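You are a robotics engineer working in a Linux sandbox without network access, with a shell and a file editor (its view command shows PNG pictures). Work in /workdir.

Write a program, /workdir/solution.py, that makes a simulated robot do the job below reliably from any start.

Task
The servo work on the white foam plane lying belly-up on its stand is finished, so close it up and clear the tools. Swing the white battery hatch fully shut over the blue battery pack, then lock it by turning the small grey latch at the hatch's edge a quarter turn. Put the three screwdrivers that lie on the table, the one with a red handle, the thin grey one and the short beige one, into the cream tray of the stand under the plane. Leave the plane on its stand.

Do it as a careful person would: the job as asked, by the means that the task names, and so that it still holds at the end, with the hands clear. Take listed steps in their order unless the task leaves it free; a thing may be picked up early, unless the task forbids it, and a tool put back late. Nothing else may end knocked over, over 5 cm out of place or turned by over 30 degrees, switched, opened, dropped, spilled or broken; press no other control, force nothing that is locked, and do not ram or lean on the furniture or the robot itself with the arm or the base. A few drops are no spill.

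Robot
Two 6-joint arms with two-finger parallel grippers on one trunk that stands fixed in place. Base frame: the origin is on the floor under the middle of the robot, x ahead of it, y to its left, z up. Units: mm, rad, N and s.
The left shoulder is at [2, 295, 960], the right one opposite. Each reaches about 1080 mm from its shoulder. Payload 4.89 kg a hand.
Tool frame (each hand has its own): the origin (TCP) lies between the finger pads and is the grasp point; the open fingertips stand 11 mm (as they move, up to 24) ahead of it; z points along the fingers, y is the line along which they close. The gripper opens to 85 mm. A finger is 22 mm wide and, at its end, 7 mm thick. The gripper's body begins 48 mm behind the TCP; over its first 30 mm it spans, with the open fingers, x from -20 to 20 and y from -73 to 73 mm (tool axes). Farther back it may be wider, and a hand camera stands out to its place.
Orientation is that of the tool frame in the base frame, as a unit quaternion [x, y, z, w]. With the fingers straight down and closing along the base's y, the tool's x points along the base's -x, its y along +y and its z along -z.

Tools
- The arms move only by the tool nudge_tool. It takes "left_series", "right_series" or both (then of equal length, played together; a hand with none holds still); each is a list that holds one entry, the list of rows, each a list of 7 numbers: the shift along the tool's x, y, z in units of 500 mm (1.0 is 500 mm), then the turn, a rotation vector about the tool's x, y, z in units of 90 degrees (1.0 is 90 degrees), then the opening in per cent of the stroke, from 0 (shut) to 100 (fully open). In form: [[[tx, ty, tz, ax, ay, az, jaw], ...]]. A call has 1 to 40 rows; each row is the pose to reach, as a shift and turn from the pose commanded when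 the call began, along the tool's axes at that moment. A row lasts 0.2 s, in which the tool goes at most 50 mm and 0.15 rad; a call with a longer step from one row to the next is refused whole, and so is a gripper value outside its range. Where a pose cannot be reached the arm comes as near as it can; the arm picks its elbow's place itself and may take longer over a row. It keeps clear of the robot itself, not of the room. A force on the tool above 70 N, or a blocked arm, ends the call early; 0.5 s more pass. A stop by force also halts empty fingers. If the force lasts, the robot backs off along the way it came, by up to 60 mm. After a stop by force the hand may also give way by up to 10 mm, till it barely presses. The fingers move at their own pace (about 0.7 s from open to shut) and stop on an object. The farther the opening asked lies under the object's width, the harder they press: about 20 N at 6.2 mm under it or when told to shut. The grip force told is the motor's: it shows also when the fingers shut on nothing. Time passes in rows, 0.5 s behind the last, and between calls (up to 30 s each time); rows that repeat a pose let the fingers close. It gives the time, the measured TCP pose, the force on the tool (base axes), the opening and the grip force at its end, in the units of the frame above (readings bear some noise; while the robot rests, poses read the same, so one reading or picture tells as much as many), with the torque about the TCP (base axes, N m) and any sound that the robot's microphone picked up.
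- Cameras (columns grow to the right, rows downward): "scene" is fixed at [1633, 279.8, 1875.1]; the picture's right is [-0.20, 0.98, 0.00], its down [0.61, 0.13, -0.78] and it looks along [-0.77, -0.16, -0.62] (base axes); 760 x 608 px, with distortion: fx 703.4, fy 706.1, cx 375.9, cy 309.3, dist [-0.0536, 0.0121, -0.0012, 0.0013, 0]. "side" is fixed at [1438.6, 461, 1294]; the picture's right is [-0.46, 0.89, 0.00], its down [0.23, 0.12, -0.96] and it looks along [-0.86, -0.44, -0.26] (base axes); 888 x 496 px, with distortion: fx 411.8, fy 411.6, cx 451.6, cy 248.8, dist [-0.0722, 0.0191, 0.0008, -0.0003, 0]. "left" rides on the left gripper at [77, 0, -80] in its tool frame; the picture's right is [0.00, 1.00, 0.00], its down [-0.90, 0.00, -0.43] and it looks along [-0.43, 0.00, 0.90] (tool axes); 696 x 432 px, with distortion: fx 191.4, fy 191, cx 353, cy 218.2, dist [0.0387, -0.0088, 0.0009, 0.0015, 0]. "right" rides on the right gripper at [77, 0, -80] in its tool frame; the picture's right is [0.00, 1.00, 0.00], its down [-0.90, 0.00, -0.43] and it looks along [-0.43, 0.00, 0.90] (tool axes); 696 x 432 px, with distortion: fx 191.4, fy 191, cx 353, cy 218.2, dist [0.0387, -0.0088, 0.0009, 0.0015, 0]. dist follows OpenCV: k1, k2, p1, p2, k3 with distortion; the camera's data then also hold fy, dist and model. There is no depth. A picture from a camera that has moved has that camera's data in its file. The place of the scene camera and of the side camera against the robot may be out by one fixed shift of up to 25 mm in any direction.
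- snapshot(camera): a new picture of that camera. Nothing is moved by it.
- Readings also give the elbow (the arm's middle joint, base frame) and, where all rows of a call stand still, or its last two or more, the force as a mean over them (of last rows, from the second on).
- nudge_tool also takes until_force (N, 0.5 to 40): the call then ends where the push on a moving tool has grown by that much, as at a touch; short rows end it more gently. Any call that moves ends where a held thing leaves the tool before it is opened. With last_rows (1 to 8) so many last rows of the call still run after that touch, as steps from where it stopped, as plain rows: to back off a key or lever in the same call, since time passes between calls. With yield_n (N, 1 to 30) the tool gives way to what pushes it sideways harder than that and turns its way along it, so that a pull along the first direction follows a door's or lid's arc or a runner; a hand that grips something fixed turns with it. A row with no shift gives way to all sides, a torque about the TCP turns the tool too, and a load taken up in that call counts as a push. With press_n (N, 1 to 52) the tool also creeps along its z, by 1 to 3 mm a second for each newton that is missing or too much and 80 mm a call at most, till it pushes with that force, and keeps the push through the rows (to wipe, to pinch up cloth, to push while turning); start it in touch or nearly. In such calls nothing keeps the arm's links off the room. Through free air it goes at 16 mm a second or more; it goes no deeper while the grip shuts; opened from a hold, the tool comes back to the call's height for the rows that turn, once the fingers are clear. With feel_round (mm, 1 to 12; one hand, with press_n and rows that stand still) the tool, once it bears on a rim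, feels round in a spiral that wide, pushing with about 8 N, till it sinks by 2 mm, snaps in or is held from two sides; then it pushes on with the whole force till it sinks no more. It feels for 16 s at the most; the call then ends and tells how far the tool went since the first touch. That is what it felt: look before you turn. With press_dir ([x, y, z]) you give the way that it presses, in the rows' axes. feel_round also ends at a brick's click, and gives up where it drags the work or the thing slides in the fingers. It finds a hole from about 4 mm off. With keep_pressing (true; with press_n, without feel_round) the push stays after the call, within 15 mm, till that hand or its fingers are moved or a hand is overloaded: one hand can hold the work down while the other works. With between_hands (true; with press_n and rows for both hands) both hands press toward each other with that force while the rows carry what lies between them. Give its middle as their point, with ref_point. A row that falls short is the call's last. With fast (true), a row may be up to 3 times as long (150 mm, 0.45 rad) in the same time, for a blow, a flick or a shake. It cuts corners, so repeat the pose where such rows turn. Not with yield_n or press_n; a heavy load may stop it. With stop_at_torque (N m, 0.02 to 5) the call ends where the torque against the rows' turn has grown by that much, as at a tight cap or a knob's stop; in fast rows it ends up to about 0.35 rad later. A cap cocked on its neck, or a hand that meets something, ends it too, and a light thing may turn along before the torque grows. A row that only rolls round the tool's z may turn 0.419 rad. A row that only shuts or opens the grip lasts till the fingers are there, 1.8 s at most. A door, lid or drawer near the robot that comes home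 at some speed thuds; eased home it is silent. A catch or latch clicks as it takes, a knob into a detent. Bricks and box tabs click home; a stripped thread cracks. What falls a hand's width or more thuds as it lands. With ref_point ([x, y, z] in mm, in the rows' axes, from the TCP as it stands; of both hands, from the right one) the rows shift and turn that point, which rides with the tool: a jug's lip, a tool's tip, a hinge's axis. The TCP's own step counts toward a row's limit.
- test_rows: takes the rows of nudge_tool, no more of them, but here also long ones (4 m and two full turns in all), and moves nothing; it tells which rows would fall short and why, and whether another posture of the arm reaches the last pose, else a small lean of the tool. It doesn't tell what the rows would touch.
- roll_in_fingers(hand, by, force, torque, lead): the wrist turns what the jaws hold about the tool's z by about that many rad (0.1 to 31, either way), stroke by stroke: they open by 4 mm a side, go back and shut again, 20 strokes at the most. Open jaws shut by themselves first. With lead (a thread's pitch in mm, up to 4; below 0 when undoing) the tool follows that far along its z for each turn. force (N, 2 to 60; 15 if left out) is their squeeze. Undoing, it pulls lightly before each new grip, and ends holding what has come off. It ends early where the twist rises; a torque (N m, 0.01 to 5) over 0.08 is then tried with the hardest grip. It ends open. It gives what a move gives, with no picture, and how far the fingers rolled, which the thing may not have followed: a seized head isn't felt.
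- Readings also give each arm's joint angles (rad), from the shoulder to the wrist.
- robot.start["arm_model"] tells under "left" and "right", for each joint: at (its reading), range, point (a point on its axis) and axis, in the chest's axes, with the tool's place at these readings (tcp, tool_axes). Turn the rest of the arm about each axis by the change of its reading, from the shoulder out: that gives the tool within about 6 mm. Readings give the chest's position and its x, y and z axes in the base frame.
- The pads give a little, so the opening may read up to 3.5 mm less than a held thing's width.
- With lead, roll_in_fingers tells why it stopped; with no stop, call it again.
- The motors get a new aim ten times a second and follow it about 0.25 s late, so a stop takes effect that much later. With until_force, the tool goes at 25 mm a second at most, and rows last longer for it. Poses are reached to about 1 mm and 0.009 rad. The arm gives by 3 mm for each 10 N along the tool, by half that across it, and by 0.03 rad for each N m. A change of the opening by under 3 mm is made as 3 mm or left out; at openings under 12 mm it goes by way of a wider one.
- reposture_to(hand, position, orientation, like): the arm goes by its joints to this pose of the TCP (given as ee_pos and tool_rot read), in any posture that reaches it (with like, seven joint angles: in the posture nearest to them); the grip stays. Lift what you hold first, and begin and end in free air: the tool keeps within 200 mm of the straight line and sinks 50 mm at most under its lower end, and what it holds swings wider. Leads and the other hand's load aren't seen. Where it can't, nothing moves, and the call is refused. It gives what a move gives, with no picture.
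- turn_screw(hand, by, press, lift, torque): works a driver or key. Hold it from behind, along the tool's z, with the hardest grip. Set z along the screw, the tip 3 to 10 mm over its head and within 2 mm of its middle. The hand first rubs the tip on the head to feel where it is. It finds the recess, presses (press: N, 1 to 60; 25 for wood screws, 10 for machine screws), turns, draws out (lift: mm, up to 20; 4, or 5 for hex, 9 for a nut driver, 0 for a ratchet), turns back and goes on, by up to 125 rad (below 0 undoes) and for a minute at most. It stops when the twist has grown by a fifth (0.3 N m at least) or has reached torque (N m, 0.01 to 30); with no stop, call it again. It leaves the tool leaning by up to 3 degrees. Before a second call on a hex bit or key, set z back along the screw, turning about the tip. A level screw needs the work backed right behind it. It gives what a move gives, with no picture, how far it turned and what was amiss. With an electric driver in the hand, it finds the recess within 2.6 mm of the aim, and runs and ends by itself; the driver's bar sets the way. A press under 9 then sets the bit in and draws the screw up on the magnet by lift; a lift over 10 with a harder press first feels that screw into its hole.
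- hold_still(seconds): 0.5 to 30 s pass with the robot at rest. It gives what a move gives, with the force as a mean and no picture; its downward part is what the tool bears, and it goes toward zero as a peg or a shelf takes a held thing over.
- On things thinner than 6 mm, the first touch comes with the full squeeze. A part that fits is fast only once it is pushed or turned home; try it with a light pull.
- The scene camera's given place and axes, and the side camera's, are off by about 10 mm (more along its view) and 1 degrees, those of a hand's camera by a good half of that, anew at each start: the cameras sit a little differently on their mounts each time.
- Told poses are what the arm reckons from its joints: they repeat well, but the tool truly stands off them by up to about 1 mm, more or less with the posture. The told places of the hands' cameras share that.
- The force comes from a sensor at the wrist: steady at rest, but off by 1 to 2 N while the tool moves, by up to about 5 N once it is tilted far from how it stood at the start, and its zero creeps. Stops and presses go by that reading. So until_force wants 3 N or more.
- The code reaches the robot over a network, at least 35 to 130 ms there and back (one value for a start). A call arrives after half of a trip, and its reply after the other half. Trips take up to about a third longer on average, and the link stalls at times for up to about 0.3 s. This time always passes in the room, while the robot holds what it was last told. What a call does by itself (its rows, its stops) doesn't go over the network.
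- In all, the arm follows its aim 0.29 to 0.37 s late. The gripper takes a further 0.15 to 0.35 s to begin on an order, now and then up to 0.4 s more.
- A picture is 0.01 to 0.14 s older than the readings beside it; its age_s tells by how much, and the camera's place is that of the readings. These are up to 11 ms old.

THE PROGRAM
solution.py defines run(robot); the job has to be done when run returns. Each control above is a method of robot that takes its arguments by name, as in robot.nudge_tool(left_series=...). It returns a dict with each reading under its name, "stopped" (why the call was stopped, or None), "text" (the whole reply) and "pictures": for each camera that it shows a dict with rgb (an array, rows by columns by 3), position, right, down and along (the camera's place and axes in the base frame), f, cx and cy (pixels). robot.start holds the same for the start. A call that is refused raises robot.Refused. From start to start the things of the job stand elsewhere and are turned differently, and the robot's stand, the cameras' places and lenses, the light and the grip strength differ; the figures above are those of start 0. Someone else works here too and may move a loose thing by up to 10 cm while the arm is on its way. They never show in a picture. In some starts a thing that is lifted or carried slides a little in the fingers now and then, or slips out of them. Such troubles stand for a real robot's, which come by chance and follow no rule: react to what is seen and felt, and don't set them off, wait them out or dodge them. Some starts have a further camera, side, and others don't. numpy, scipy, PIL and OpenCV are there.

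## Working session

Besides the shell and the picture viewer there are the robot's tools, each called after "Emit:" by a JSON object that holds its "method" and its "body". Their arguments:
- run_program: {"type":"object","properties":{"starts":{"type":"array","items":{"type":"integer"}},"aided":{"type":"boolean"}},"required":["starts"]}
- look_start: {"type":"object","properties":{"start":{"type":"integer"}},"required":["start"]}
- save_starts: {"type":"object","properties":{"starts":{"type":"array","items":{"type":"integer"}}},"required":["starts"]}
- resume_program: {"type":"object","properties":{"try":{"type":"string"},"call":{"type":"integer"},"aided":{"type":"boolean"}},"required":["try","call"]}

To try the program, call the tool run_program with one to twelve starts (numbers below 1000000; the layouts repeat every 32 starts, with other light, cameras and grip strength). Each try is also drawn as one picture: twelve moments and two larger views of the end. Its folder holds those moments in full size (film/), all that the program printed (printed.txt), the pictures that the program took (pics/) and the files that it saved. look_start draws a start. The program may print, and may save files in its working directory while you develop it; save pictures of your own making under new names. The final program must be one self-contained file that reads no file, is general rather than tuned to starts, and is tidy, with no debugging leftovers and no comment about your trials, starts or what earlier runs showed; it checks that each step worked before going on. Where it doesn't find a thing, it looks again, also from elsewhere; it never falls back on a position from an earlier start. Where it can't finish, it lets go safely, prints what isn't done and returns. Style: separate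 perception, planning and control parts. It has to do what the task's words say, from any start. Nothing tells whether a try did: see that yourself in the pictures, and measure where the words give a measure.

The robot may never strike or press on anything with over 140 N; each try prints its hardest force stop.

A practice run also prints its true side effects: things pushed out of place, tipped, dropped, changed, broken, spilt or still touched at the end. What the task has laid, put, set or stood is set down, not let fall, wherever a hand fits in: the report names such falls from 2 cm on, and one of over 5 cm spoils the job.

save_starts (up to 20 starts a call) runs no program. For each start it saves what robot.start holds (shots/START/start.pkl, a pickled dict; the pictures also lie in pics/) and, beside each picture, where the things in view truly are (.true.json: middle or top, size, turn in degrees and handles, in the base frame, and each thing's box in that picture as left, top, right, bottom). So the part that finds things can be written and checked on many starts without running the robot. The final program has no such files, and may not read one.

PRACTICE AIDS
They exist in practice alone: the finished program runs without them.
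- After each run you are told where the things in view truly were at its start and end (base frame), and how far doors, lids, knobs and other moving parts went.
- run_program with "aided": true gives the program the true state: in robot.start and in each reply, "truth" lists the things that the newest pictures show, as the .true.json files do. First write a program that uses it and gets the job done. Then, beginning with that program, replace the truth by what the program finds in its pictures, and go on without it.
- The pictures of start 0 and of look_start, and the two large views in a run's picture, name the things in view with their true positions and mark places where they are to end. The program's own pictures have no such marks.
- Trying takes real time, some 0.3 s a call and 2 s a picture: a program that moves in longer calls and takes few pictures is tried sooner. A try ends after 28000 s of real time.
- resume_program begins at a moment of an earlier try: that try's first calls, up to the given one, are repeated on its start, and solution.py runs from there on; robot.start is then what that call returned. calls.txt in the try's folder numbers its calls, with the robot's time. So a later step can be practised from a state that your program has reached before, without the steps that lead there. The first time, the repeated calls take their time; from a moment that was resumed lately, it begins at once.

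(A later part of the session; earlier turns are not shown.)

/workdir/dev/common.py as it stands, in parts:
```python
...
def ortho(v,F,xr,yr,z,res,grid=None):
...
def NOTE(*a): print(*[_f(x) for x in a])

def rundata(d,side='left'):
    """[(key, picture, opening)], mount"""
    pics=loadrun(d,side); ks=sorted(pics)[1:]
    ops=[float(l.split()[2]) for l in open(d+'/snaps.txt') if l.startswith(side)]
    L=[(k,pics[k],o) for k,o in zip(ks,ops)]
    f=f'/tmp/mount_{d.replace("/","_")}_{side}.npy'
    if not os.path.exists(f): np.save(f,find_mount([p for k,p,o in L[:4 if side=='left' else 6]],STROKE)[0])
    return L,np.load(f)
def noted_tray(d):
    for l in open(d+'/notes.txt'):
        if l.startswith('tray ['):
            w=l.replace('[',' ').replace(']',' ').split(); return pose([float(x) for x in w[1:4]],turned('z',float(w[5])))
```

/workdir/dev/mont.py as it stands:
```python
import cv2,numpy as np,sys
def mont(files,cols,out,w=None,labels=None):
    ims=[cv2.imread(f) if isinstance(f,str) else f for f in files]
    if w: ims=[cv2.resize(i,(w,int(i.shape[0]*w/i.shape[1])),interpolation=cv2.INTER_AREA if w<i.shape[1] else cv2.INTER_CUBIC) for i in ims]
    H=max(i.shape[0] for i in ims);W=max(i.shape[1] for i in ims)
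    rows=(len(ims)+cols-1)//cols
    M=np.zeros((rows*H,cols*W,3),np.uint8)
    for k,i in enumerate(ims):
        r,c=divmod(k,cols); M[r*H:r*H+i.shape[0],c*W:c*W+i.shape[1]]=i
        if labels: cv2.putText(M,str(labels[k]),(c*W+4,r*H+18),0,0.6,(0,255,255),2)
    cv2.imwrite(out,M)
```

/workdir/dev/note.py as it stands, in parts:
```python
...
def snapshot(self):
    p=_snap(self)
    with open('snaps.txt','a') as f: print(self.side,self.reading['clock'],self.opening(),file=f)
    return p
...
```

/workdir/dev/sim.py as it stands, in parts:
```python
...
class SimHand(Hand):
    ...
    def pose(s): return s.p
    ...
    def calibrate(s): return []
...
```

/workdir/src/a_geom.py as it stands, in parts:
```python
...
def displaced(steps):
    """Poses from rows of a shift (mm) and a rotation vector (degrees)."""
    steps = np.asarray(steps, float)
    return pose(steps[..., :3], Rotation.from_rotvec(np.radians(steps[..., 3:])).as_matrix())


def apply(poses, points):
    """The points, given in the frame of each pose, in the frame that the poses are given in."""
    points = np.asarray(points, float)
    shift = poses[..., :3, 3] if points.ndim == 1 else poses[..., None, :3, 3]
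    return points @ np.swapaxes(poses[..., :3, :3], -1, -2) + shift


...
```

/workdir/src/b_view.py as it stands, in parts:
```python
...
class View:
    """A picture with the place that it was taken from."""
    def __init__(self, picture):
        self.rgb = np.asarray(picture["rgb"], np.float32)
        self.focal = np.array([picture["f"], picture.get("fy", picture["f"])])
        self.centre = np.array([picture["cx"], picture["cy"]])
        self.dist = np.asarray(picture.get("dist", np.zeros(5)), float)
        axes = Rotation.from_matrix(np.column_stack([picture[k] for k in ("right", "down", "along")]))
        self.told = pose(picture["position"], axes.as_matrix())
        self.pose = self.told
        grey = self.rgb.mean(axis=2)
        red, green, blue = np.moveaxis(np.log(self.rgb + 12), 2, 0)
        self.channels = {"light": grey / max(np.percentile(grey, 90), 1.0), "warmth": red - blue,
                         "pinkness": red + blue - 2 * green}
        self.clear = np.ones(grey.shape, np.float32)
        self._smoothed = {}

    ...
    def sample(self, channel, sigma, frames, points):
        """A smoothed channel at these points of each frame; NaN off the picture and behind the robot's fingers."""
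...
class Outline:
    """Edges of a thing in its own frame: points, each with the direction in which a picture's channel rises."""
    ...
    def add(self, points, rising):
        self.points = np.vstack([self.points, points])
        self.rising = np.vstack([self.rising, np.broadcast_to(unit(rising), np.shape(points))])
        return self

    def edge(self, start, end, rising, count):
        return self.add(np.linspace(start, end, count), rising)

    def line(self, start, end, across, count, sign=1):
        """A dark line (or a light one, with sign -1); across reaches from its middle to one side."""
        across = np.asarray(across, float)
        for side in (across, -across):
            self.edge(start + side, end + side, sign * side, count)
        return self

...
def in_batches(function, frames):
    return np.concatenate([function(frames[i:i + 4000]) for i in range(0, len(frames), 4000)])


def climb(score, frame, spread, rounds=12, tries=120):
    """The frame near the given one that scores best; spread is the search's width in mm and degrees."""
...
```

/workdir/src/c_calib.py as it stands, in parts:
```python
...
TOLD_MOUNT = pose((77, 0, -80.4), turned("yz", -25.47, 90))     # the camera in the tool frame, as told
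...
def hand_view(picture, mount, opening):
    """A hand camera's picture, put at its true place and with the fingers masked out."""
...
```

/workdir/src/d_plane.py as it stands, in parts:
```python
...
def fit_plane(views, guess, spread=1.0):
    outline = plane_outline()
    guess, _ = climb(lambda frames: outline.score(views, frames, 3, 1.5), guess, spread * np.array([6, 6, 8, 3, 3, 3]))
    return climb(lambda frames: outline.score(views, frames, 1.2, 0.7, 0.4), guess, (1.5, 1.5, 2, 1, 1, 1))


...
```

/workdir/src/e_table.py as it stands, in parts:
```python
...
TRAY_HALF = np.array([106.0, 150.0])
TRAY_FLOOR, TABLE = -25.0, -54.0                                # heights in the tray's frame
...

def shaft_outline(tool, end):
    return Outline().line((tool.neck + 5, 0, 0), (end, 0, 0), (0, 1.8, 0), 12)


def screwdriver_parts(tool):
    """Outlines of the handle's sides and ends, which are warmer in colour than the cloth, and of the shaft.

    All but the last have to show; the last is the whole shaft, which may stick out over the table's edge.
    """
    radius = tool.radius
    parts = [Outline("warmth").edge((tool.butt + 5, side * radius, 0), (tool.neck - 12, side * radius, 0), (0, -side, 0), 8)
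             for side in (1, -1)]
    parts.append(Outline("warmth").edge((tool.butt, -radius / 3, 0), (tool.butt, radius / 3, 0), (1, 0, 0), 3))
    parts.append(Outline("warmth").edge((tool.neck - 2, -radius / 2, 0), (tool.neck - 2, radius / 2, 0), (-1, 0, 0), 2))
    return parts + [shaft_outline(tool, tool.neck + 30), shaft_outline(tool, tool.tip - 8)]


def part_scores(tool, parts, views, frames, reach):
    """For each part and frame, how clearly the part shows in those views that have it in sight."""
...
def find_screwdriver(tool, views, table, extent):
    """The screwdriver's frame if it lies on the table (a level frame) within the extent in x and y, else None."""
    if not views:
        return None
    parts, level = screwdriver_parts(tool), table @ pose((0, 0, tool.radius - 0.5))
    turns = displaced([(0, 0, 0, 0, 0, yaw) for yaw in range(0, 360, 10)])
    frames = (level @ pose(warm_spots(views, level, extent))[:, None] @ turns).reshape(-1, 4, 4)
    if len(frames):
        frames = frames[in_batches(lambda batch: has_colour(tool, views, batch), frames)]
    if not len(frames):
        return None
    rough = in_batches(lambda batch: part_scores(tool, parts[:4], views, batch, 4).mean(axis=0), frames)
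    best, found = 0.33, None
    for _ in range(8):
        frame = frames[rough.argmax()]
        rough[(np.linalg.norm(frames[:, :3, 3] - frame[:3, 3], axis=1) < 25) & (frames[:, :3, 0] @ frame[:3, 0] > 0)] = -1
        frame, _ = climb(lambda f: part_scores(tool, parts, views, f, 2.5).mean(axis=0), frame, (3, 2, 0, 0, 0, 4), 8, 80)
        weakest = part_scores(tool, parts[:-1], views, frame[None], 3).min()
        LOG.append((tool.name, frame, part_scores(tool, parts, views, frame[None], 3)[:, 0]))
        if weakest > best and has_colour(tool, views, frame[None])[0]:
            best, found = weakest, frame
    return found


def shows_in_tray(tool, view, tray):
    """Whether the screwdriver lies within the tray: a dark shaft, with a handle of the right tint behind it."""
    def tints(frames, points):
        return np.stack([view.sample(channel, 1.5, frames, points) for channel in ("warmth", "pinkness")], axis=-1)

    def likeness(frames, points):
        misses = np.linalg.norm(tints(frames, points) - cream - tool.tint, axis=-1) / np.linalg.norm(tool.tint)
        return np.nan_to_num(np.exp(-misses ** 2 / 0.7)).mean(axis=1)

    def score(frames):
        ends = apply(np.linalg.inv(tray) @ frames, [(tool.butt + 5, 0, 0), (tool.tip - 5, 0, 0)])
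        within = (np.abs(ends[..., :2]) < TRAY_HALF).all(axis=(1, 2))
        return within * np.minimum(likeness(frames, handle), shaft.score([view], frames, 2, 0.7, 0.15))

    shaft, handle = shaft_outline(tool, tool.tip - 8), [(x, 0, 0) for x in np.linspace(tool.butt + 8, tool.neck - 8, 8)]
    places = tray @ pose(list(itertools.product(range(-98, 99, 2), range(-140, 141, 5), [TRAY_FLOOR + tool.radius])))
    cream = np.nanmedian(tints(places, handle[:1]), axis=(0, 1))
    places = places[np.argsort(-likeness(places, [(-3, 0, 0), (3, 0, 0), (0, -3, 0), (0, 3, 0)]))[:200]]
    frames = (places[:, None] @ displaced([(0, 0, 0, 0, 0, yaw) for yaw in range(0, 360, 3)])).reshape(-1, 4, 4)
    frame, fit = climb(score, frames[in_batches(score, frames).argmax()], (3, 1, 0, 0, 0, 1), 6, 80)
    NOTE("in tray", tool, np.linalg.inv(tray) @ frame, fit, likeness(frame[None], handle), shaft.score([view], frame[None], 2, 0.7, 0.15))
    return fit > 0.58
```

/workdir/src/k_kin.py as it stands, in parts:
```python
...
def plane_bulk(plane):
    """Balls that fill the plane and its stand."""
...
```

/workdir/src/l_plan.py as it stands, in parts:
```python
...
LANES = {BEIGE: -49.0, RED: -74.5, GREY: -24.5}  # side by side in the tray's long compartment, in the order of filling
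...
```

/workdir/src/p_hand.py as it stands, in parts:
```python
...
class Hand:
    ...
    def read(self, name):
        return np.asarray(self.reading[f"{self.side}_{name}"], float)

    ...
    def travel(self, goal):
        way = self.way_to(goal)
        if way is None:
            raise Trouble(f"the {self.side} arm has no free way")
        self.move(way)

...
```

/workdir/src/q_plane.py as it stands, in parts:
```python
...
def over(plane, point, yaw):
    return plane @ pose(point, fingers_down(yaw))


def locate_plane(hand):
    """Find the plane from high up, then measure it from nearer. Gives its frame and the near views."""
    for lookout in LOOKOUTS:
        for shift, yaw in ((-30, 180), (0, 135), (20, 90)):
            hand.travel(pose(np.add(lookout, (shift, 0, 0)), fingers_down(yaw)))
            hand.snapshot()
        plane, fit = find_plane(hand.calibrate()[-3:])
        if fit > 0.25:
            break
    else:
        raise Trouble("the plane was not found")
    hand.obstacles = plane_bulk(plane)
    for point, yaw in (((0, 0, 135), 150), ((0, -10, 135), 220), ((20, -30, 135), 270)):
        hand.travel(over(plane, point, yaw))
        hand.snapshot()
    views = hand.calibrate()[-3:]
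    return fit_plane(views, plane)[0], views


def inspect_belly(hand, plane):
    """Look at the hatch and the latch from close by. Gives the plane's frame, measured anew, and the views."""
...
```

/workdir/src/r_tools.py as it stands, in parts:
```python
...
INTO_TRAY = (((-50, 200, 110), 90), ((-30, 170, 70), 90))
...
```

```bash
cd /workdir && cat > dev/t.py <<'EOF'
from common import *
R=pickle.load(open('/tmp/sdstat.pkl','rb'))
print('cols: side side butt neck near whole | erode near whole | open near whole')
for tool in LANES:
    print(tool.name)
    for sets in (('survey',),('v0','v1','v2','v3','hover')):
        best={}
        for r in R:
            if r[2]==tool.name and r[3] and r[1] in sets and (r[:2] not in best or r[5][:4].min()>best[r[:2]][5][:4].min()): best[r[:2]]=r
        A=np.array([r[5] for r in best.values()]); print(' true',sets[0],len(A),'col ok',sum(r[4] for r in best.values())); print('   min',A.min(0)); print('   p5 ',np.percentile(A,5,axis=0))
    F=[r for r in R if r[2]==tool.name and not r[3] and r[4]]
    F.sort(key=lambda r:-min(r[5][:4].min(),max(r[5][4:6])+0.1))
    for r in F[:7]: print('   F',r[0][5:],r[1],r[5],r[6].round(),round(r[7]))
EOF
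python3 dev/t.py
```

```text
cols: side side butt neck near whole | erode near whole | open near whole
short beige screwdriver
 true survey 20 col ok 20
   min [0.72 0.72 0.7  0.65 0.53 0.54 0.61 0.61 0.59 0.6 ]
   p5  [0.72 0.72 0.72 0.68 0.56 0.57 0.66 0.67 0.61 0.62]
 true v0 100 col ok 100
   min [0.61 0.62 0.59 0.52 0.31 0.32 0.43 0.44 0.41 0.42]
   p5  [0.63 0.64 0.65 0.56 0.45 0.45 0.57 0.57 0.54 0.55]
   F 010_start32 end [0.54 0.6  0.61 0.59 0.68 0.68 0.69 0.7  0.69 0.7 ] [-151.  126.] 147
   F 010_start39 end [0.46 0.53 0.99 0.46 0.36 0.34 0.25 0.24 0.33 0.32] [247. 218.] -5
   F 011_start40 survey [0.73 0.56 0.43 0.79 0.24 0.23 0.15 0.15 0.24 0.23] [ 95. 553.] 154
   F 010_start60 v1 [0.77 0.66 0.63 0.78 0.24 0.23 0.09 0.09 0.23 0.23] [ 95. 552.] 155
   F 012_start47 end [0.46 0.51 1.   0.34 0.35 0.34 0.22 0.21 0.31 0.29] [244. 218.] -5
   F 012_start35 end [0.5  0.44 0.97 0.34 0.33 0.32 0.06 0.06 0.11 0.11] [279. 175.] 112
   F 012_start44 v2 [0.38 0.75 0.49 0.48 0.23 0.23 0.05 0.05 0.14 0.14] [420.  11.] 146
red screwdriver
 true survey 20 col ok 20
   min [0.69 0.59 0.63 0.54 0.3  0.55 0.52 0.64 0.51 0.64]
   p5  [0.69 0.6  0.68 0.6  0.43 0.61 0.64 0.72 0.54 0.65]
 true v0 93 col ok 92
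   min [-0.01  0.05  0.    0.4   0.    0.    0.    0.    0.    0.  ]
   p5  [0.46 0.35 0.15 0.47 0.13 0.2  0.3  0.14 0.26 0.16]
   F 011_start32 hover [0.47 0.53 0.44 0.64 0.34 0.2  0.33 0.15 0.32 0.18] [-40. 392.] 116
   F 010_start60 hover [0.34 0.51 0.47 0.55 0.6  0.76 0.83 0.81 0.65 0.78] [ 73. 402.] 156
   F 012_start36 end [0.63 0.62 0.28 0.33 0.82 0.82 0.74 0.83 0.83 0.82] [-75.  70.] -89
   F 012_start35 end [0.62 0.56 0.27 0.31 0.82 0.82 0.76 0.76 0.83 0.81] [-78.  68.] -89
   F 010_start37 v1 [0.73 0.77 0.52 0.77 0.16 0.08 0.13 0.06 0.14 0.06] [ -3. 341.] -177
   F 012_start35 end [0.62 0.56 0.26 0.32 0.82 0.81 0.76 0.76 0.82 0.81] [-78.  68.] -89
   F 012_start36 hover [0.45 0.34 0.73 0.55 0.16 0.04 0.13 0.03 0.13 0.03] [ 28. 424.] 140
thin grey screwdriver
 true survey 20 col ok 20
   min [0.73 0.75 0.46 0.61 0.26 0.55 0.52 0.66 0.44 0.6 ]
   p5  [0.74 0.75 0.62 0.64 0.3  0.57 0.52 0.69 0.44 0.63]
 true v0 91 col ok 91
   min [ 0.39  0.49  0.    0.48  0.08  0.13  0.08 -0.03  0.14  0.  ]
   p5  [0.65 0.67 0.43 0.53 0.17 0.27 0.26 0.1  0.35 0.21]
   F 010_start39 v0 [0.33 0.68 0.66 0.52 0.09 0.42 0.18 0.27 0.09 0.41] [414.   7.] 129
   F 012_start44 survey [0.58 0.28 0.69 0.53 0.19 0.06 0.13 0.03 0.13 0.04] [399. -16.] 146
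   F 010_start39 survey [0.41 0.27 1.   0.51 0.57 0.18 0.6  0.19 0.58 0.18] [ 98. 544.] -44
   F 012_start47 v3 [0.76 0.83 0.72 0.69 0.16 0.07 0.17 0.08 0.15 0.06] [-51. 267.] -37
   F 012_start43 survey [0.69 0.26 0.84 0.44 0.17 0.12 0.12 0.09 0.17 0.12] [415.   6.] -53
   F 012_start38 survey [0.7  0.35 0.83 0.49 0.16 0.1  0.15 0.1  0.16 0.1 ] [416.   5.] -45
   F 010_start33 survey [0.69 0.26 0.74 0.54 0.11 0.18 0.08 0.19 0.06 0.15] [416.   4.] -55
```

```bash
cd /workdir && grep -A3 -B1 'held thing' runs/012_start45/notes.txt runs/012_start44/notes.txt | cut -c1-170; grep '^leg' runs/012_start44/notes.txt | cut -c1-120; cat > dev/t.py <<'EOF'
from common import *
ims=[];lab=[]
for s,ks in ((45,(99,102,106,111)),):
    for k in ks:
        ims.append(cv2.imread(f'runs/012_start{s}/pics/{k:03d}_left.png')[:360,100:600]); lab.append(f'{s}:{k}')
L,m=rundata('runs/012_start44')
print([(k,o) for k,p,o in L])
for k,p,o in [l for l in L if 15<l[2]<30][:8]:
    ims.append(p['rgb'][:360,100:600,::-1].copy()); lab.append(f'44:{k}')
mont(ims,4,'/tmp/m.png',380,lab)
EOF
python3 dev/t.py
```

```text
runs/012_start45/notes.txt-leg  [139.7 451.5 42.9 yaw -126.3] t=162.9 F=[0.6, 0.4, -0.9] open=22.0/20.9 stop=None 
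runs/012_start45/notes.txt:  .. t=165.8 F=[0.3, -0.1, 0.4] open=0.0/16.2 stop= 11 (left): the held thing left the tool; the commanded pose is now the measured one 
runs/012_start45/notes.txt:leg  [-60.7 280.3 42.6 yaw -115.8] t=165.8 F=[0.3, -0.1, 0.4] open=0.0/16.2 stop= 11 (left): the held thing left the tool; the commanded pose i
runs/012_start45/notes.txt-tray again [1.9 0.4 0.0 yaw 0.0] 0.72
runs/012_start45/notes.txt-in tray red [-48.8 108.1 -15.0 yaw -92.3] 0.27 [0.27] [0.27]
runs/012_start45/notes.txt-tray again [2.2 0.5 0.0 yaw -0.0] 0.62
--
runs/012_start44/notes.txt-grip [0.2 -0.1 -3.8 yaw -0.0] t=75.8 F=[-0.1, -0.2, 3.5] open=13.2/41.9 stop=None 
runs/012_start44/notes.txt:  .. t=77.2 F=[-0.4, 0.3, 1.1] open=0.0/32.6 stop= 5 (left): the held thing left the tool; the commanded pose is now the measured one 
runs/012_start44/notes.txt:leg  [-123.5 196.8 20.5 yaw 147.6] t=77.2 F=[-0.4, 0.3, 1.1] open=0.0/32.6 stop= 5 (left): the held thing left the tool; the commanded pose is 
runs/012_start44/notes.txt-tray again [0.1 7.3 0.0 yaw 0.1] 0.75
runs/012_start44/notes.txt-in tray beige [1.2 -29.4 -18.5 yaw -83.1] 0.61 [0.61] [0.61]
runs/012_start44/notes.txt-plan red [949.3 315.8 771.1 yaw -131.0] [0 36.00 180 0 0 -4 18.00 17.39]
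leg  [-123.5 196.8 20.5 yaw 147.6] t=77.2 F=[-0.4, 0.3, 1.1] open=0.0/32.6 stop= 5 (left): the held thing left the tool;
leg  [126.8 410.2 41.9 yaw 61.2] t=105.1 F=[-0.3, 0.2, -0.6] open=22.1/41.4 stop=None 
leg  [-59.6 279.8 42.6 yaw 90.1] t=108.5 F=[0.2, 0.2, 0.0] open=22.1/41.8 stop=None 
leg  [-73.9 95.0 43.2 yaw 90.0] t=111.5 F=[0.3, 1.2, 0.5] open=22.1/41.3 stop=None 
leg  [-19.5 336.4 41.4 yaw -34.9] t=193.1 F=[-0.1, 0.4, -0.2] open=18.0/41.2 stop=None 
leg  [-60.0 280.3 41.7 yaw 90.1] t=200.8 F=[0.5, 0.1, 0.1] open=17.2/41.6 stop=None 
leg  [-25.5 101.9 41.8 yaw 89.7] t=203.8 F=[0.5, 0.2, -0.1] open=17.2/41.9 stop=None 
leg  [-24.5 102.0 41.7 yaw 90.2] t=210.6 F=[-0.9, -0.1, -0.4] open=17.2/41.5 stop=None 
leg  [-58.8 279.5 39.9 yaw -35.2] t=219.0 F=[-0.9, 1.1, 0.4] open=17.2/42.0 stop=None 
leg  [-19.7 337.0 41.9 yaw -34.8] t=220.8 F=[-0.5, 0.4, -0.3] open=17.2/41.9 stop=None 
leg  [-17.1 342.8 42.6 yaw -33.7] t=279.5 F=[0.2, 0.7, -0.1] open=18.0/41.9 stop=None 
leg  [-60.0 279.2 41.3 yaw 90.1] t=287.2 F=[0.6, 1.9, 0.6] open=18.0/41.2 stop=None 
leg  [-24.5 103.0 43.2 yaw 90.2] t=290.2 F=[0.2, 0.7, 0.4] open=18.0/41.6 stop=None 
[(31, 85.2), (34, 85.2), (36, 85.2), (38, 85.2), (41, 85.2), (51, 0.0), (56, 84.8), (59, 84.8), (70, 22.1), (72, 22.1), (75, 22.1), (83, 85.2), (86, 85.2), (97, 84.8), (99, 84.8), (101, 84.8), (103, 84.8), (106, 84.8), (115, 18.0), (118, 17.2), (120, 17.2), (124, 17.2), (127, 17.2), (129, 17.2), (137, 85.2), (139, 85.2), (142, 85.2), (144, 85.2), (146, 85.2), (148, 85.2), (151, 85.2), (160, 18.0), (162, 18.0), (164, 18.0), (172, 85.2), (174, 85.2)]
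```

View /tmp/m.png

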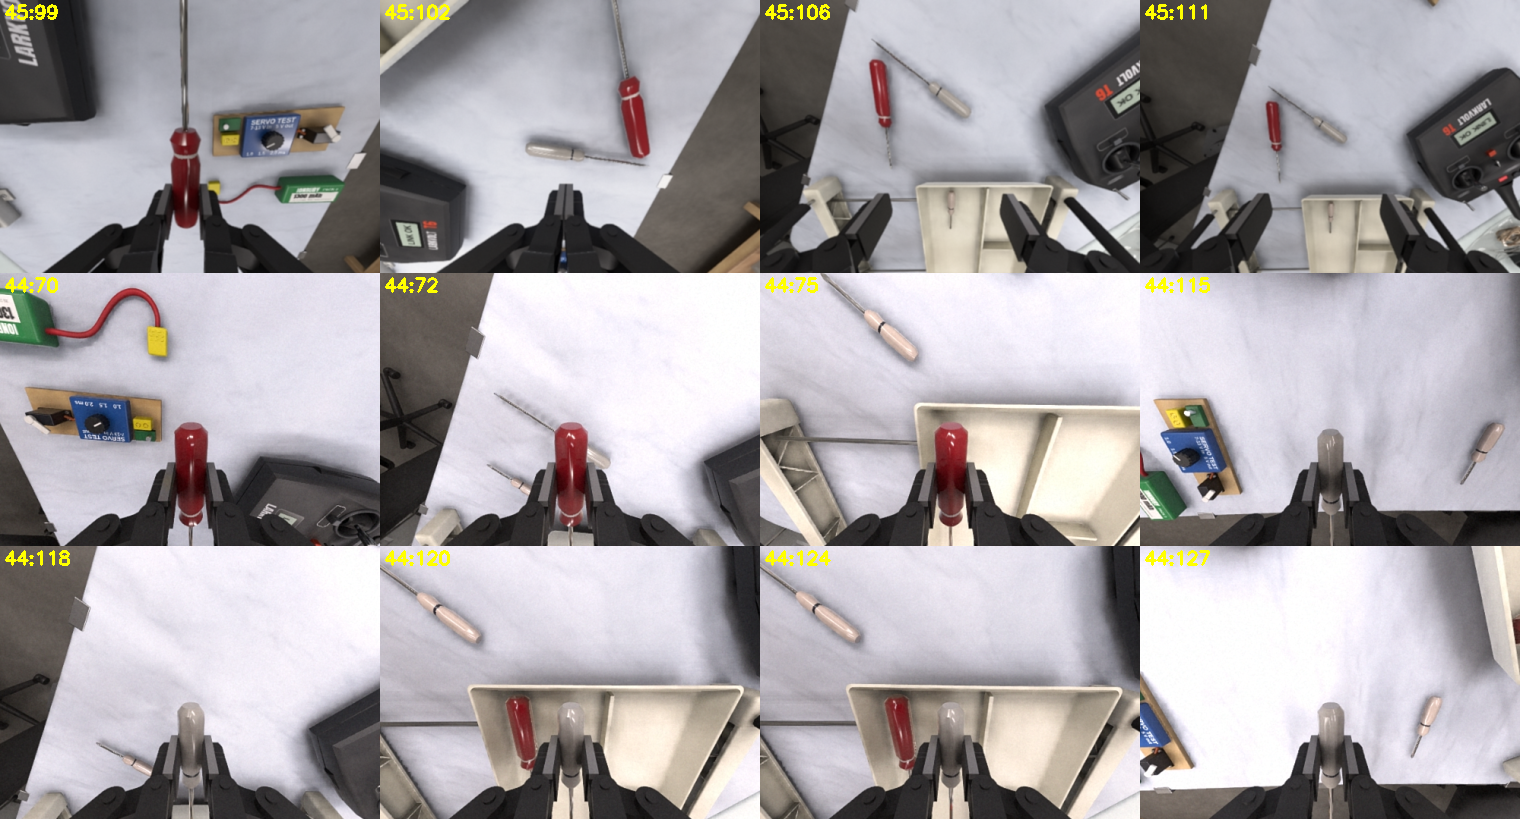

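```bash
cd /workdir && cp -r src /tmp/src_012 && python3 - <<'EOF'
def sub(p,a,b):
    s=open(p).read(); assert s.count(a)==1,(p,a,s.count(a)); open(p,'w').write(s.replace(a,b))
# --- plane
sub('src/q_plane.py','''    hand.obstacles = plane_bulk(plane)
    for point, yaw in (((0, 0, 135), 150), ((0, -10, 135), 220), ((20, -30, 135), 270)):
        hand.travel(over(plane, point, yaw))
        hand.snapshot()
    views = hand.calibrate()[-3:]
    return fit_plane(views, plane)[0], views
''','''    hand.obstacles = plane_bulk(plane)
    for point, yaw in (((-35, -5, 135), 150), ((0, -10, 135), 220), ((20, -30, 135), 270)):
        hand.travel(over(plane, point, yaw))
        hand.snapshot()
        views = hand.calibrate()[-3:]
        plane, _ = fit_plane(views, plane)
        hand.obstacles = plane_bulk(plane)
    return plane, views
''')
# --- view
sub('src/b_view.py','''        self.channels = {"light": grey / max(np.percentile(grey, 90), 1.0), "warmth": red - blue,
                         "pinkness": red + blue - 2 * green}
''','''        light = grey / max(np.percentile(grey, 90), 1.0)
        self.channels = {"light": light, "matt": cv2.erode(light, np.ones((3, 3))),     # without the glints on steel
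                         "warmth": red - blue, "pinkness": red + blue - 2 * green}
''')
# --- table
sub('src/e_table.py','''def shaft_outline(tool, end):
    return Outline().line(''','''def shaft_outline(tool, end):
    return Outline("matt").line(''')
sub('src/e_table.py','''    All but the last have to show; the last is the whole shaft, which may stick out over the table's edge.
''','''    The last two are the shaft's root and the whole shaft, which may stick out over the table's edge; either will do.
''')
sub('src/e_table.py','''        weakest = part_scores(tool, parts[:-1], views, frame[None], 3).min()
''','''        *handle, root, shaft = part_scores(tool, parts, views, frame[None], 3)[:, 0]
        weakest = min(*handle, max(root, shaft))
''')
EOF
cat > dev/t.py <<'EOF'
from common import *
import multiprocessing as mp
# in-tray scores with the matt channel
def one(d):
    L,m=rundata(d); T=noted_tray(d); out=[]
    import common
    for k,p,o in L:
        t=np.linalg.inv(T)@View(p).told@np.linalg.inv(TOLD_MOUNT)
        if np.linalg.norm(t[:3,3]-(-50,200,110))<15:
            row=[]
            common.NOTE=lambda *a: row.append((round(float(a[3]),2),a[2][:2,3].round().astype(int).tolist()))
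            for tool in LANES: shows_in_tray(tool,hand_view(p,m,o),T)
            out.append((d[5:],k,row))
    return out
with mp.Pool(2) as p:
    for r in sum(p.map(one,[f'runs/012_start{s}' for s in (34,36,38,42,44,45)],1),[]): print(*r)
EOF
OMP_NUM_THREADS=1 python3 dev/t.py
```

```text
012_start34 87 [(0.8, [-48, 98]), (0.28, [-48, 107]), (0.5, [-47, -4])]
012_start34 112 [(0.84, [-45, 98]), (0.81, [-76, 91]), (0.56, [-40, -4])]
012_start34 136 [(0.79, [-47, 97]), (0.73, [-76, 94]), (0.78, [-25, 103])]
012_start36 84 [(0.9, [-43, 95]), (0.28, [-47, 103]), (0.3, [-3, 22])]
012_start36 109 [(0.91, [-50, 96]), (0.95, [-72, 91]), (0.33, [-59, 16])]
012_start36 134 [(0.88, [-45, 97]), (0.95, [-71, 92]), (0.91, [-24, 100])]
012_start38 109 [(0.88, [-48, 107]), (0.25, [-50, 129]), (0.37, [-46, 32])]
012_start38 134 [(0.88, [-40, 107]), (0.91, [-75, 90]), (0.39, [-28, 24])]
012_start38 154 [(0.91, [-40, 107]), (0.89, [-76, 90]), (0.39, [-33, 15])]
012_start42 87 [(0.94, [-56, 98]), (0.28, [-51, 102]), (0.33, [0, -10])]
012_start42 111 [(0.88, [-46, 93]), (0.93, [-78, 89]), (0.34, [-5, -14])]
012_start42 136 [(0.89, [-53, 95]), (0.92, [-78, 89]), (0.92, [-27, 100])]
012_start44 56 [(0.45, [7, -123]), (0.26, [4, -8]), (0.38, [75, 136])]
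012_start44 83 [(0.79, [-75, -19]), (0.93, [-73, 92]), (0.44, [13, 135])]
012_start44 137 [(0.74, [-73, 27]), (0.93, [-73, 91]), (0.41, [17, 137])]
012_start44 172 [(0.69, [-74, -17]), (0.9, [-73, 91]), (0.93, [-26, 99])]
012_start45 87 [(0.84, [-46, 98]), (0.27, [-49, 106]), (0.4, [-27, 135])]
012_start45 106 [(0.82, [-49, 98]), (0.27, [-49, 105]), (0.37, [-43, 18])]
012_start45 151 [(0.77, [-42, 97]), (0.74, [-77, 93]), (0.38, [-32, 136])]
012_start45 171 [(0.78, [-47, 96]), (0.74, [-77, 91]), (0.36, [-32, 135])]
```

```bash
cd /workdir && cat > dev/t.py <<'EOF'
from common import *
ims=[]
for s,k in ((44,83),(44,172),(45,151),(38,154),(34,136),(42,136)):
    d=f'runs/012_start{s}'; L,m=rundata(d); T=noted_tray(d); v=[hand_view(p,m,o) for kk,p,o in L if kk==k][0]
    im=ortho(v,T,(-115,20),(-150,160),-17,0.62); 
    v2=View([p for kk,p,o in L if kk==k][0]); v2.pose=v.pose
    w=cv2.GaussianBlur(v.channels['pinkness'],(0,0),1.2); v2.rgb=np.repeat(((w-np.median(w[200:400,300:400]))*1000+128)[...,None],3,2).astype(np.float32)
    ims.append(np.vstack([im,ortho(v2,T,(-115,20),(-150,160),-17,0.62)]))
mont(ims,6,'/tmp/m.png')
EOF
python3 dev/t.py
```

```text
(no output)
```

View /tmp/m.png

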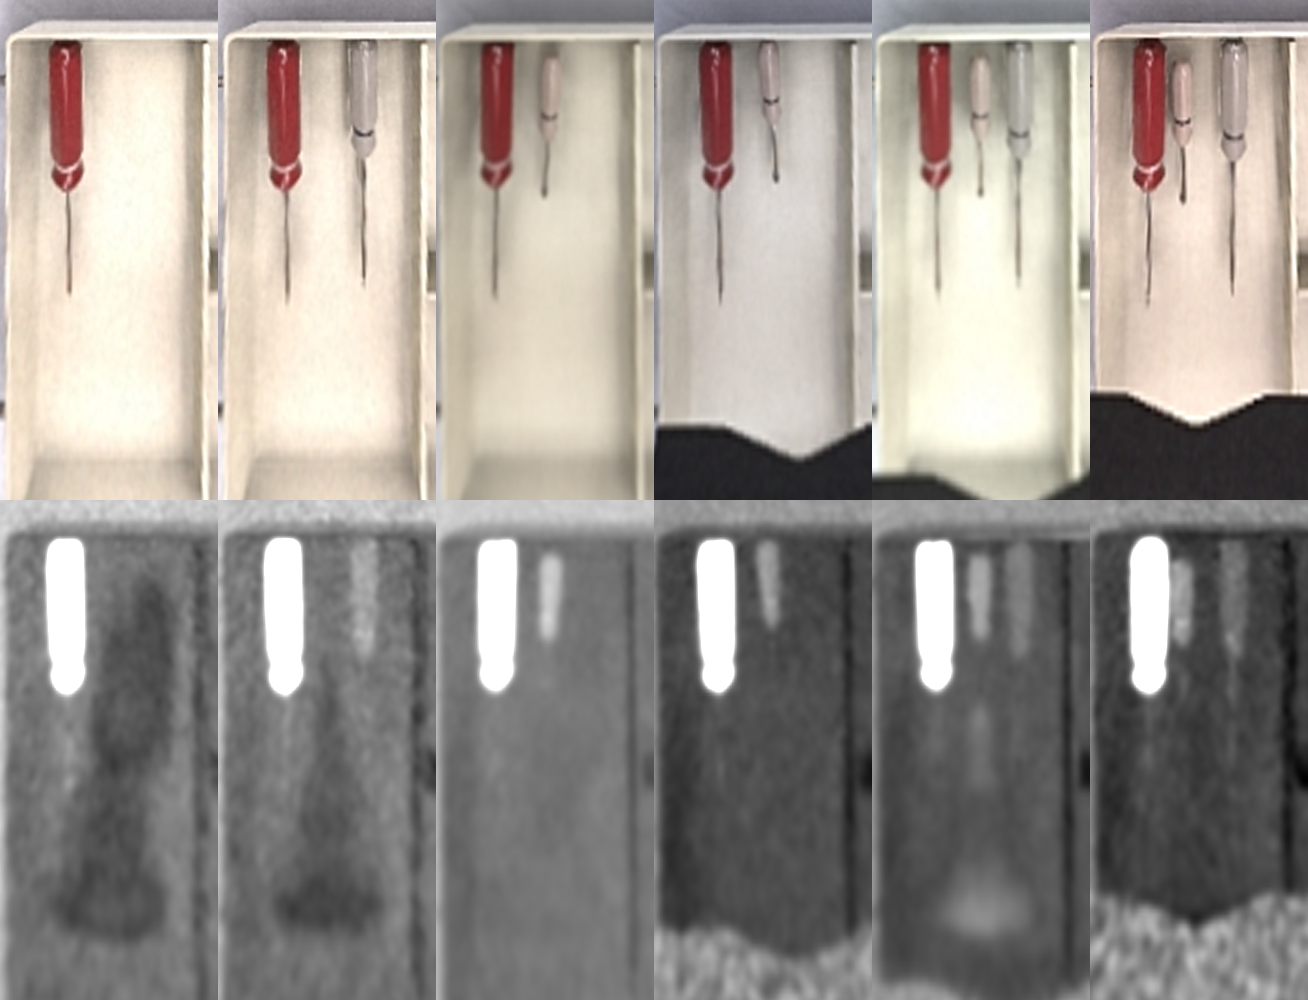

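```bash
cd /workdir && python3 - <<'EOF'
def sub(p,a,b):
    s=open(p).read(); assert s.count(a)==1,(p,a,s.count(a)); open(p,'w').write(s.replace(a,b))
s=open('src/e_table.py').read()
s=s[:s.index('def shows_in_tray')]+'''def shows_in_tray(tool, view, tray):
    """Whether the screwdriver lies within the tray: a dark shaft, with a handle of the right width and tint behind it."""
    def tints(frames, points):
        return np.stack([view.sample(channel, 1.5, frames, points) for channel in ("warmth", "pinkness")], axis=-1)

    def likeness(frames, points):
        misses = np.linalg.norm(tints(frames, points) - cream - tool.tint, axis=-1) / np.linalg.norm(tool.tint)
        return np.nan_to_num(np.exp(-misses ** 2 / 0.7)).mean(axis=1)

    def parts(frames):
        return np.array([likeness(frames, handle), shaft.score([view], frames, 2, 0.7, 0.15),
                                np.max([side.score([view], frames, 2, 0.7, 0.1) for side in sides], axis=0)])

    def score(frames):
        ends = apply(np.linalg.inv(tray) @ frames, [(tool.butt + 5, 0, 0), (tool.tip - 5, 0, 0)])
        within = (np.abs(ends[..., :2]) < TRAY_HALF).all(axis=(1, 2))
        return within * parts(frames).min(axis=0)

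    along, shaft = np.linspace(tool.butt + 8, tool.neck - 14, 6), shaft_outline(tool, tool.tip - 8)
    handle = [(x, y * tool.radius, 0) for x in along for y in (-0.4, 0.4)]
    sides = [Outline().add([(x, side * tool.radius, 0) for x in along], (0, side, 0)) for side in (1, -1)]
    places = tray @ pose(list(itertools.product(range(-98, 99, 2), range(-140, 141, 5), [TRAY_FLOOR + tool.radius])))
    cream = np.nanmedian(tints(places, handle[:1]), axis=(0, 1))
    places = places[np.argsort(-likeness(places, [(-3, 0, 0), (3, 0, 0), (0, -3, 0), (0, 3, 0)]))[:200]]
    frames = (places[:, None] @ displaced([(0, 0, 0, 0, 0, yaw) for yaw in range(0, 360, 3)])).reshape(-1, 4, 4)
    frame, fit = climb(score, frames[in_batches(score, frames).argmax()], (3, 1, 0, 0, 0, 1), 6, 80)
    NOTE("in tray", tool, np.linalg.inv(tray) @ frame, fit, parts(frame[None])[:, 0])
    return fit > 0.58
'''
open('src/e_table.py','w').write(s)
EOF
cat > dev/traystat.py <<'EOF'
from common import *
import multiprocessing as mp
def one(d):
    L,m=rundata(d); T=noted_tray(d); out=[]
    import common
    for k,p,o in L:
        t=np.linalg.inv(T)@View(p).told@np.linalg.inv(TOLD_MOUNT)
        if min(np.linalg.norm(t[:3,3]-q[0]) for q in INTO_TRAY)<15:
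            row=[]
            common.NOTE=lambda *a: row.append((round(float(a[3]),2),a[2][:2,3].round().astype(int).tolist(),a[4]))
            for tool in LANES: shows_in_tray(tool,hand_view(p,m,o),T)
            out.append((d[5:],k,row))
    return out
if __name__=='__main__':
    with mp.Pool(2) as p: R=sum(p.map(one,sorted(glob.glob('runs/01[012]_start*')),1),[])
    for i,tool in enumerate(LANES):
        ok=lambda r: abs(r[2][i][1][0]-LANES[tool])<13 and 85<r[2][i][1][1]<115 and r[2][i][0]>0.4
        print(tool.name,'at lane:',sorted(r[2][i][0] for r in R if ok(r))[:14],sum(map(ok,R)))
        for r in sorted([r for r in R if ok(r)],key=lambda r:r[2][i][0])[:3]: print('   T',r[:2],r[2][i])
        for r in sorted([r for r in R if not ok(r)],key=lambda r:-r[2][i][0])[:4]: print('   F',r[:2],r[2][i])
EOF
OMP_NUM_THREADS=1 python3 dev/traystat.py
```

```text
short beige screwdriver at lane: [0.49, 0.62, 0.63, 0.63, 0.65, 0.66, 0.66, 0.66, 0.67, 0.67, 0.67, 0.67, 0.67, 0.67] 57
   T ('012_start42', 136) (0.49, [-56, 90], array([0.76, 0.55, 0.49]))
   T ('010_start33', 150) (0.62, [-56, 98], array([0.72, 0.62, 0.62]))
   T ('012_start34', 136) (0.63, [-55, 108], array([0.69, 0.63, 0.64]))
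   F ('012_start44', 83) (0.7, [-76, -17], array([0.7 , 0.7 , 0.72]))
   F ('012_start44', 137) (0.66, [-75, 23], array([0.66, 0.66, 0.74]))
   F ('012_start44', 172) (0.61, [-75, -15], array([0.61, 0.61, 0.77]))
   F ('010_start32', 143) (0.51, [-79, 22], array([0.51, 0.61, 0.54]))
red screwdriver at lane: [0.59, 0.63, 0.63, 0.67, 0.73, 0.74, 0.74, 0.75, 0.75, 0.81, 0.85, 0.86, 0.86, 0.86] 41
   T ('010_start33', 126) (0.59, [-75, 94], array([0.92, 0.59, 0.99]))
   T ('010_start33', 150) (0.63, [-75, 93], array([0.92, 0.63, 0.98]))
   T ('012_start46', 135) (0.63, [-75, 93], array([0.92, 0.63, 0.97]))
   F ('012_start43', 110) (0.95, [-74, 84], array([0.95, 0.96, 0.99]))
   F ('010_start33', 102) (0.27, [-48, 107], array([0.27, 0.27, 0.51]))
   F ('010_start37', 85) (0.27, [-50, 103], array([0.27, 0.28, 0.67]))
   F ('010_start40', 85) (0.27, [-50, 103], array([0.27, 0.27, 0.65]))
thin grey screwdriver at lane: [0.58, 0.58, 0.7, 0.7, 0.71, 0.71, 0.71, 0.72, 0.73, 0.74, 0.78, 0.79, 0.79, 0.8] 16
   T ('010_start33', 150) (0.58, [-25, 104], array([0.68, 0.61, 0.58]))
   T ('012_start46', 135) (0.58, [-24, 92], array([0.87, 0.58, 0.58]))
   T ('010_start60', 130) (0.7, [-23, 88], array([0.84, 0.73, 0.7 ]))
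   F ('012_start35', 137) (0.61, [-24, 81], array([0.82, 0.63, 0.61]))
   F ('010_start39', 128) (0.54, [-25, 75], array([0.72, 0.54, 0.54]))
   F ('012_start45', 109) (0.43, [50, 136], array([0.47, 0.44, 0.43]))
   F ('012_start44', 56) (0.4, [-73, 136], array([0.44, 0.4 , 0.5 ]))
```

```bash
cd /workdir && python3 - <<'EOF'
def sub(p,a,b):
    s=open(p).read(); assert s.count(a)==1,(p,a,s.count(a)); open(p,'w').write(s.replace(a,b))
s=open('src/e_table.py').read()
s=s[:s.index('def shows_in_tray')]+'''def shows_in_tray(tool, view, tray):
    """Whether the screwdriver lies within the tray: a thin dark line that ends at a handle of the right tint."""
    def tints(frames, points):
        return np.stack([view.sample(channel, 1.5, frames, points) for channel in ("warmth", "pinkness")], axis=-1)

    def likeness(frames, points):
        misses = np.linalg.norm(tints(frames, points) - cream - tool.tint, axis=-1) / np.linalg.norm(tool.tint)
        return np.nan_to_num(np.exp(-misses ** 2 / 0.7)).mean(axis=1)

    def line(frames, start, end):
        return np.maximum(Outline().line((start, 0, 0), (end, 0, 0), (0, 1.8, 0), 12).score([view], frames, 2, 0.7, 0.15), 0)

    def score(frames):
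        ends = apply(np.linalg.inv(tray) @ frames, [(tool.butt + 5, 0, 0), (tool.tip - 5, 0, 0)])
        within = (np.abs(ends[..., :2]) < TRAY_HALF).all(axis=(1, 2))
        shaft = line(frames, tool.neck + 5, tool.tip - 8) - line(frames, tool.butt + 8, tool.neck - 14)
        return within * np.minimum(likeness(frames, handle), shaft)

    handle = [(x, 0, 0) for x in np.linspace(tool.butt + 8, tool.neck - 8, 8)]
    places = tray @ pose(list(itertools.product(range(-98, 99, 2), range(-140, 141, 5), [TRAY_FLOOR + tool.radius])))
    cream = np.nanmedian(tints(places, handle[:1]), axis=(0, 1))
    places = places[np.argsort(-likeness(places, [(-3, 0, 0), (3, 0, 0), (0, -3, 0), (0, 3, 0)]))[:200]]
    frames = (places[:, None] @ displaced([(0, 0, 0, 0, 0, yaw) for yaw in range(0, 360, 3)])).reshape(-1, 4, 4)
    frame, fit = climb(score, frames[in_batches(score, frames).argmax()], (3, 1, 0, 0, 0, 1), 6, 80)
    NOTE("in tray", tool, np.linalg.inv(tray) @ frame, fit, np.r_[likeness(frame[None], handle), line(frame[None], tool.butt + 8, tool.neck - 14)])
    return fit > 0.55
'''
open('src/e_table.py','w').write(s)
EOF
sed -i 's/85<r/70<r/' dev/traystat.py; OMP_NUM_THREADS=1 python3 dev/traystat.py
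```

```text
short beige screwdriver at lane: [0.79, 0.79, 0.79, 0.8, 0.8, 0.8, 0.8, 0.81, 0.81, 0.81, 0.81, 0.82, 0.82, 0.83] 57
   T ('012_start34', 136) (0.79, [-48, 99], array([0.79, 0.  ]))
   T ('012_start42', 87) (0.79, [-48, 95], array([0.79, 0.13]))
   T ('012_start46', 110) (0.79, [-41, 100], array([0.79, 0.  ]))
   F ('012_start44', 83) (0.79, [-75, -19], array([0.79, 0.  ]))
   F ('012_start44', 137) (0.71, [-75, -16], array([0.71, 0.  ]))
   F ('012_start44', 172) (0.67, [-75, -16], array([0.67, 0.02]))
   F ('012_start44', 56) (0.62, [3, -38], array([0.62, 0.  ]))
red screwdriver at lane: [0.69, 0.72, 0.73, 0.76, 0.76, 0.77, 0.78, 0.79, 0.79, 0.8, 0.83, 0.84, 0.84, 0.85] 42
   T ('010_start33', 126) (0.69, [-75, 97], array([0.9, 0. ]))
   T ('010_start33', 150) (0.72, [-75, 96], array([0.9, 0. ]))
   T ('012_start46', 135) (0.73, [-75, 95], array([0.9, 0. ]))
   F ('010_start37', 85) (0.28, [-50, 105], array([0.28, 0.  ]))
   F ('010_start60', 82) (0.28, [-48, 105], array([0.28, 0.  ]))
   F ('011_start32', 85) (0.28, [-49, 106], array([0.28, 0.  ]))
   F ('011_start40', 85) (0.28, [-49, 105], array([0.28, 0.  ]))
thin grey screwdriver at lane: [0.75, 0.76, 0.78, 0.8, 0.83, 0.83, 0.84, 0.86, 0.86, 0.88, 0.88, 0.88, 0.88, 0.89] 18
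   T ('012_start46', 135) (0.75, [-26, 102], array([0.93, 0.  ]))
   T ('010_start33', 150) (0.76, [-23, 102], array([0.92, 0.  ]))
   T ('010_start39', 128) (0.78, [-25, 102], array([0.95, 0.  ]))
   F ('012_start34', 112) (0.61, [-40, -3], array([0.65, 0.01]))
   F ('012_start34', 87) (0.55, [-47, -3], array([0.71, 0.  ]))
   F ('012_start45', 171) (0.51, [71, 137], array([0.51, 0.  ]))
   F ('010_start32', 119) (0.49, [17, 139], array([0.49, 0.  ]))
```

```bash
cd /workdir && cp src/e_table.py /tmp/e_table_a.py && python3 - <<'EOF'
s=open('src/e_table.py').read()
s=s[:s.index('def shows_in_tray')]+'''def shows_in_tray(tool, view, tray):
    """Whether the screwdriver lies within the tray: a dark shaft, with a handle of the right tint behind it."""
    def tints(frames, points):
        return np.stack([view.sample(channel, 1.5, frames, points) for channel in ("warmth", "pinkness")], axis=-1)

    def likeness(frames, points, floor):
        misses = np.linalg.norm(tints(frames, points) - floor - tool.tint, axis=-1) / np.linalg.norm(tool.tint)
        return np.nan_to_num(np.exp(-misses ** 2 / 0.7)).mean(axis=1)

    def tinted(frames):
        beside = [tints(frames, handle + (0, side * (tool.radius + 5), 0)) for side in (1, -1)]
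        return np.max([likeness(frames, handle, floor) for floor in beside], axis=0)

    def score(frames):
        ends = apply(np.linalg.inv(tray) @ frames, [(tool.butt + 5, 0, 0), (tool.tip - 5, 0, 0)])
        within = (np.abs(ends[..., :2]) < TRAY_HALF).all(axis=(1, 2))
        return within * np.minimum(tinted(frames), shaft.score([view], frames, 2, 0.7, 0.15))

    handle = np.linspace((tool.butt + 8, 0, 0), (tool.neck - 8, 0, 0), 8)
    shaft = Outline().line((tool.neck + 5, 0, 0), (tool.tip - 8, 0, 0), (0, 1.8, 0), 12)
    places = tray @ pose(list(itertools.product(range(-98, 99, 2), range(-140, 141, 5), [TRAY_FLOOR + tool.radius])))
    cream = np.nanmedian(tints(places, handle[:1]), axis=(0, 1))
    places = places[np.argsort(-likeness(places, [(-3, 0, 0), (3, 0, 0), (0, -3, 0), (0, 3, 0)], cream))[:200]]
    frames = (places[:, None] @ displaced([(0, 0, 0, 0, 0, yaw) for yaw in range(0, 360, 3)])).reshape(-1, 4, 4)
    frame, fit = climb(score, frames[in_batches(score, frames).argmax()], (3, 1, 0, 0, 0, 1), 6, 80)
    NOTE("in tray", tool, np.linalg.inv(tray) @ frame, fit, tinted(frame[None]))
    return fit > 0.55
'''
open('src/e_table.py','w').write(s)
EOF
OMP_NUM_THREADS=1 python3 dev/traystat.py
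```

```text
short beige screwdriver at lane: [0.79, 0.81, 0.81, 0.81, 0.81, 0.81, 0.82, 0.82, 0.82, 0.83, 0.84, 0.85, 0.85, 0.85] 57
   T ('012_start34', 136) (0.79, [-48, 99], array([0.82]))
   T ('010_start33', 126) (0.81, [-44, 101], array([0.83]))
   T ('010_start39', 106) (0.81, [-44, 97], array([0.85]))
   F ('012_start44', 137) (0.84, [-69, -21], array([0.84]))
   F ('012_start44', 83) (0.81, [-69, -20], array([0.81]))
   F ('012_start44', 172) (0.79, [-27, -1], array([0.79]))
   F ('010_start32', 143) (0.64, [-76, 27], array([0.64]))
red screwdriver at lane: [0.69, 0.72, 0.73, 0.76, 0.76, 0.77, 0.78, 0.79, 0.79, 0.8, 0.83, 0.84, 0.84, 0.85] 42
   T ('010_start33', 126) (0.69, [-75, 97], array([0.89]))
   T ('010_start33', 150) (0.72, [-75, 96], array([0.9]))
   T ('012_start46', 135) (0.73, [-75, 95], array([0.89]))
   F ('012_start43', 85) (0.29, [-49, 105], array([0.29]))
   F ('012_start44', 56) (0.29, [-1, 60], array([0.29]))
   F ('010_start37', 85) (0.28, [-50, 105], array([0.28]))
   F ('010_start40', 85) (0.28, [-51, 114], array([0.28]))
thin grey screwdriver at lane: [0.75, 0.76, 0.78, 0.8, 0.83, 0.84, 0.85, 0.86, 0.87, 0.88, 0.88, 0.88, 0.89, 0.89] 18
   T ('012_start46', 135) (0.75, [-26, 102], array([0.9]))
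   T ('010_start33', 150) (0.76, [-23, 102], array([0.96]))
   T ('010_start39', 128) (0.78, [-25, 103], array([0.91]))
   F ('012_start38', 134) (0.56, [20, 137], array([0.56]))
   F ('012_start38', 156) (0.56, [13, 138], array([0.56]))
   F ('012_start38', 154) (0.55, [19, 138], array([0.55]))
   F ('012_start34', 112) (0.54, [-42, 1], array([0.54]))
```

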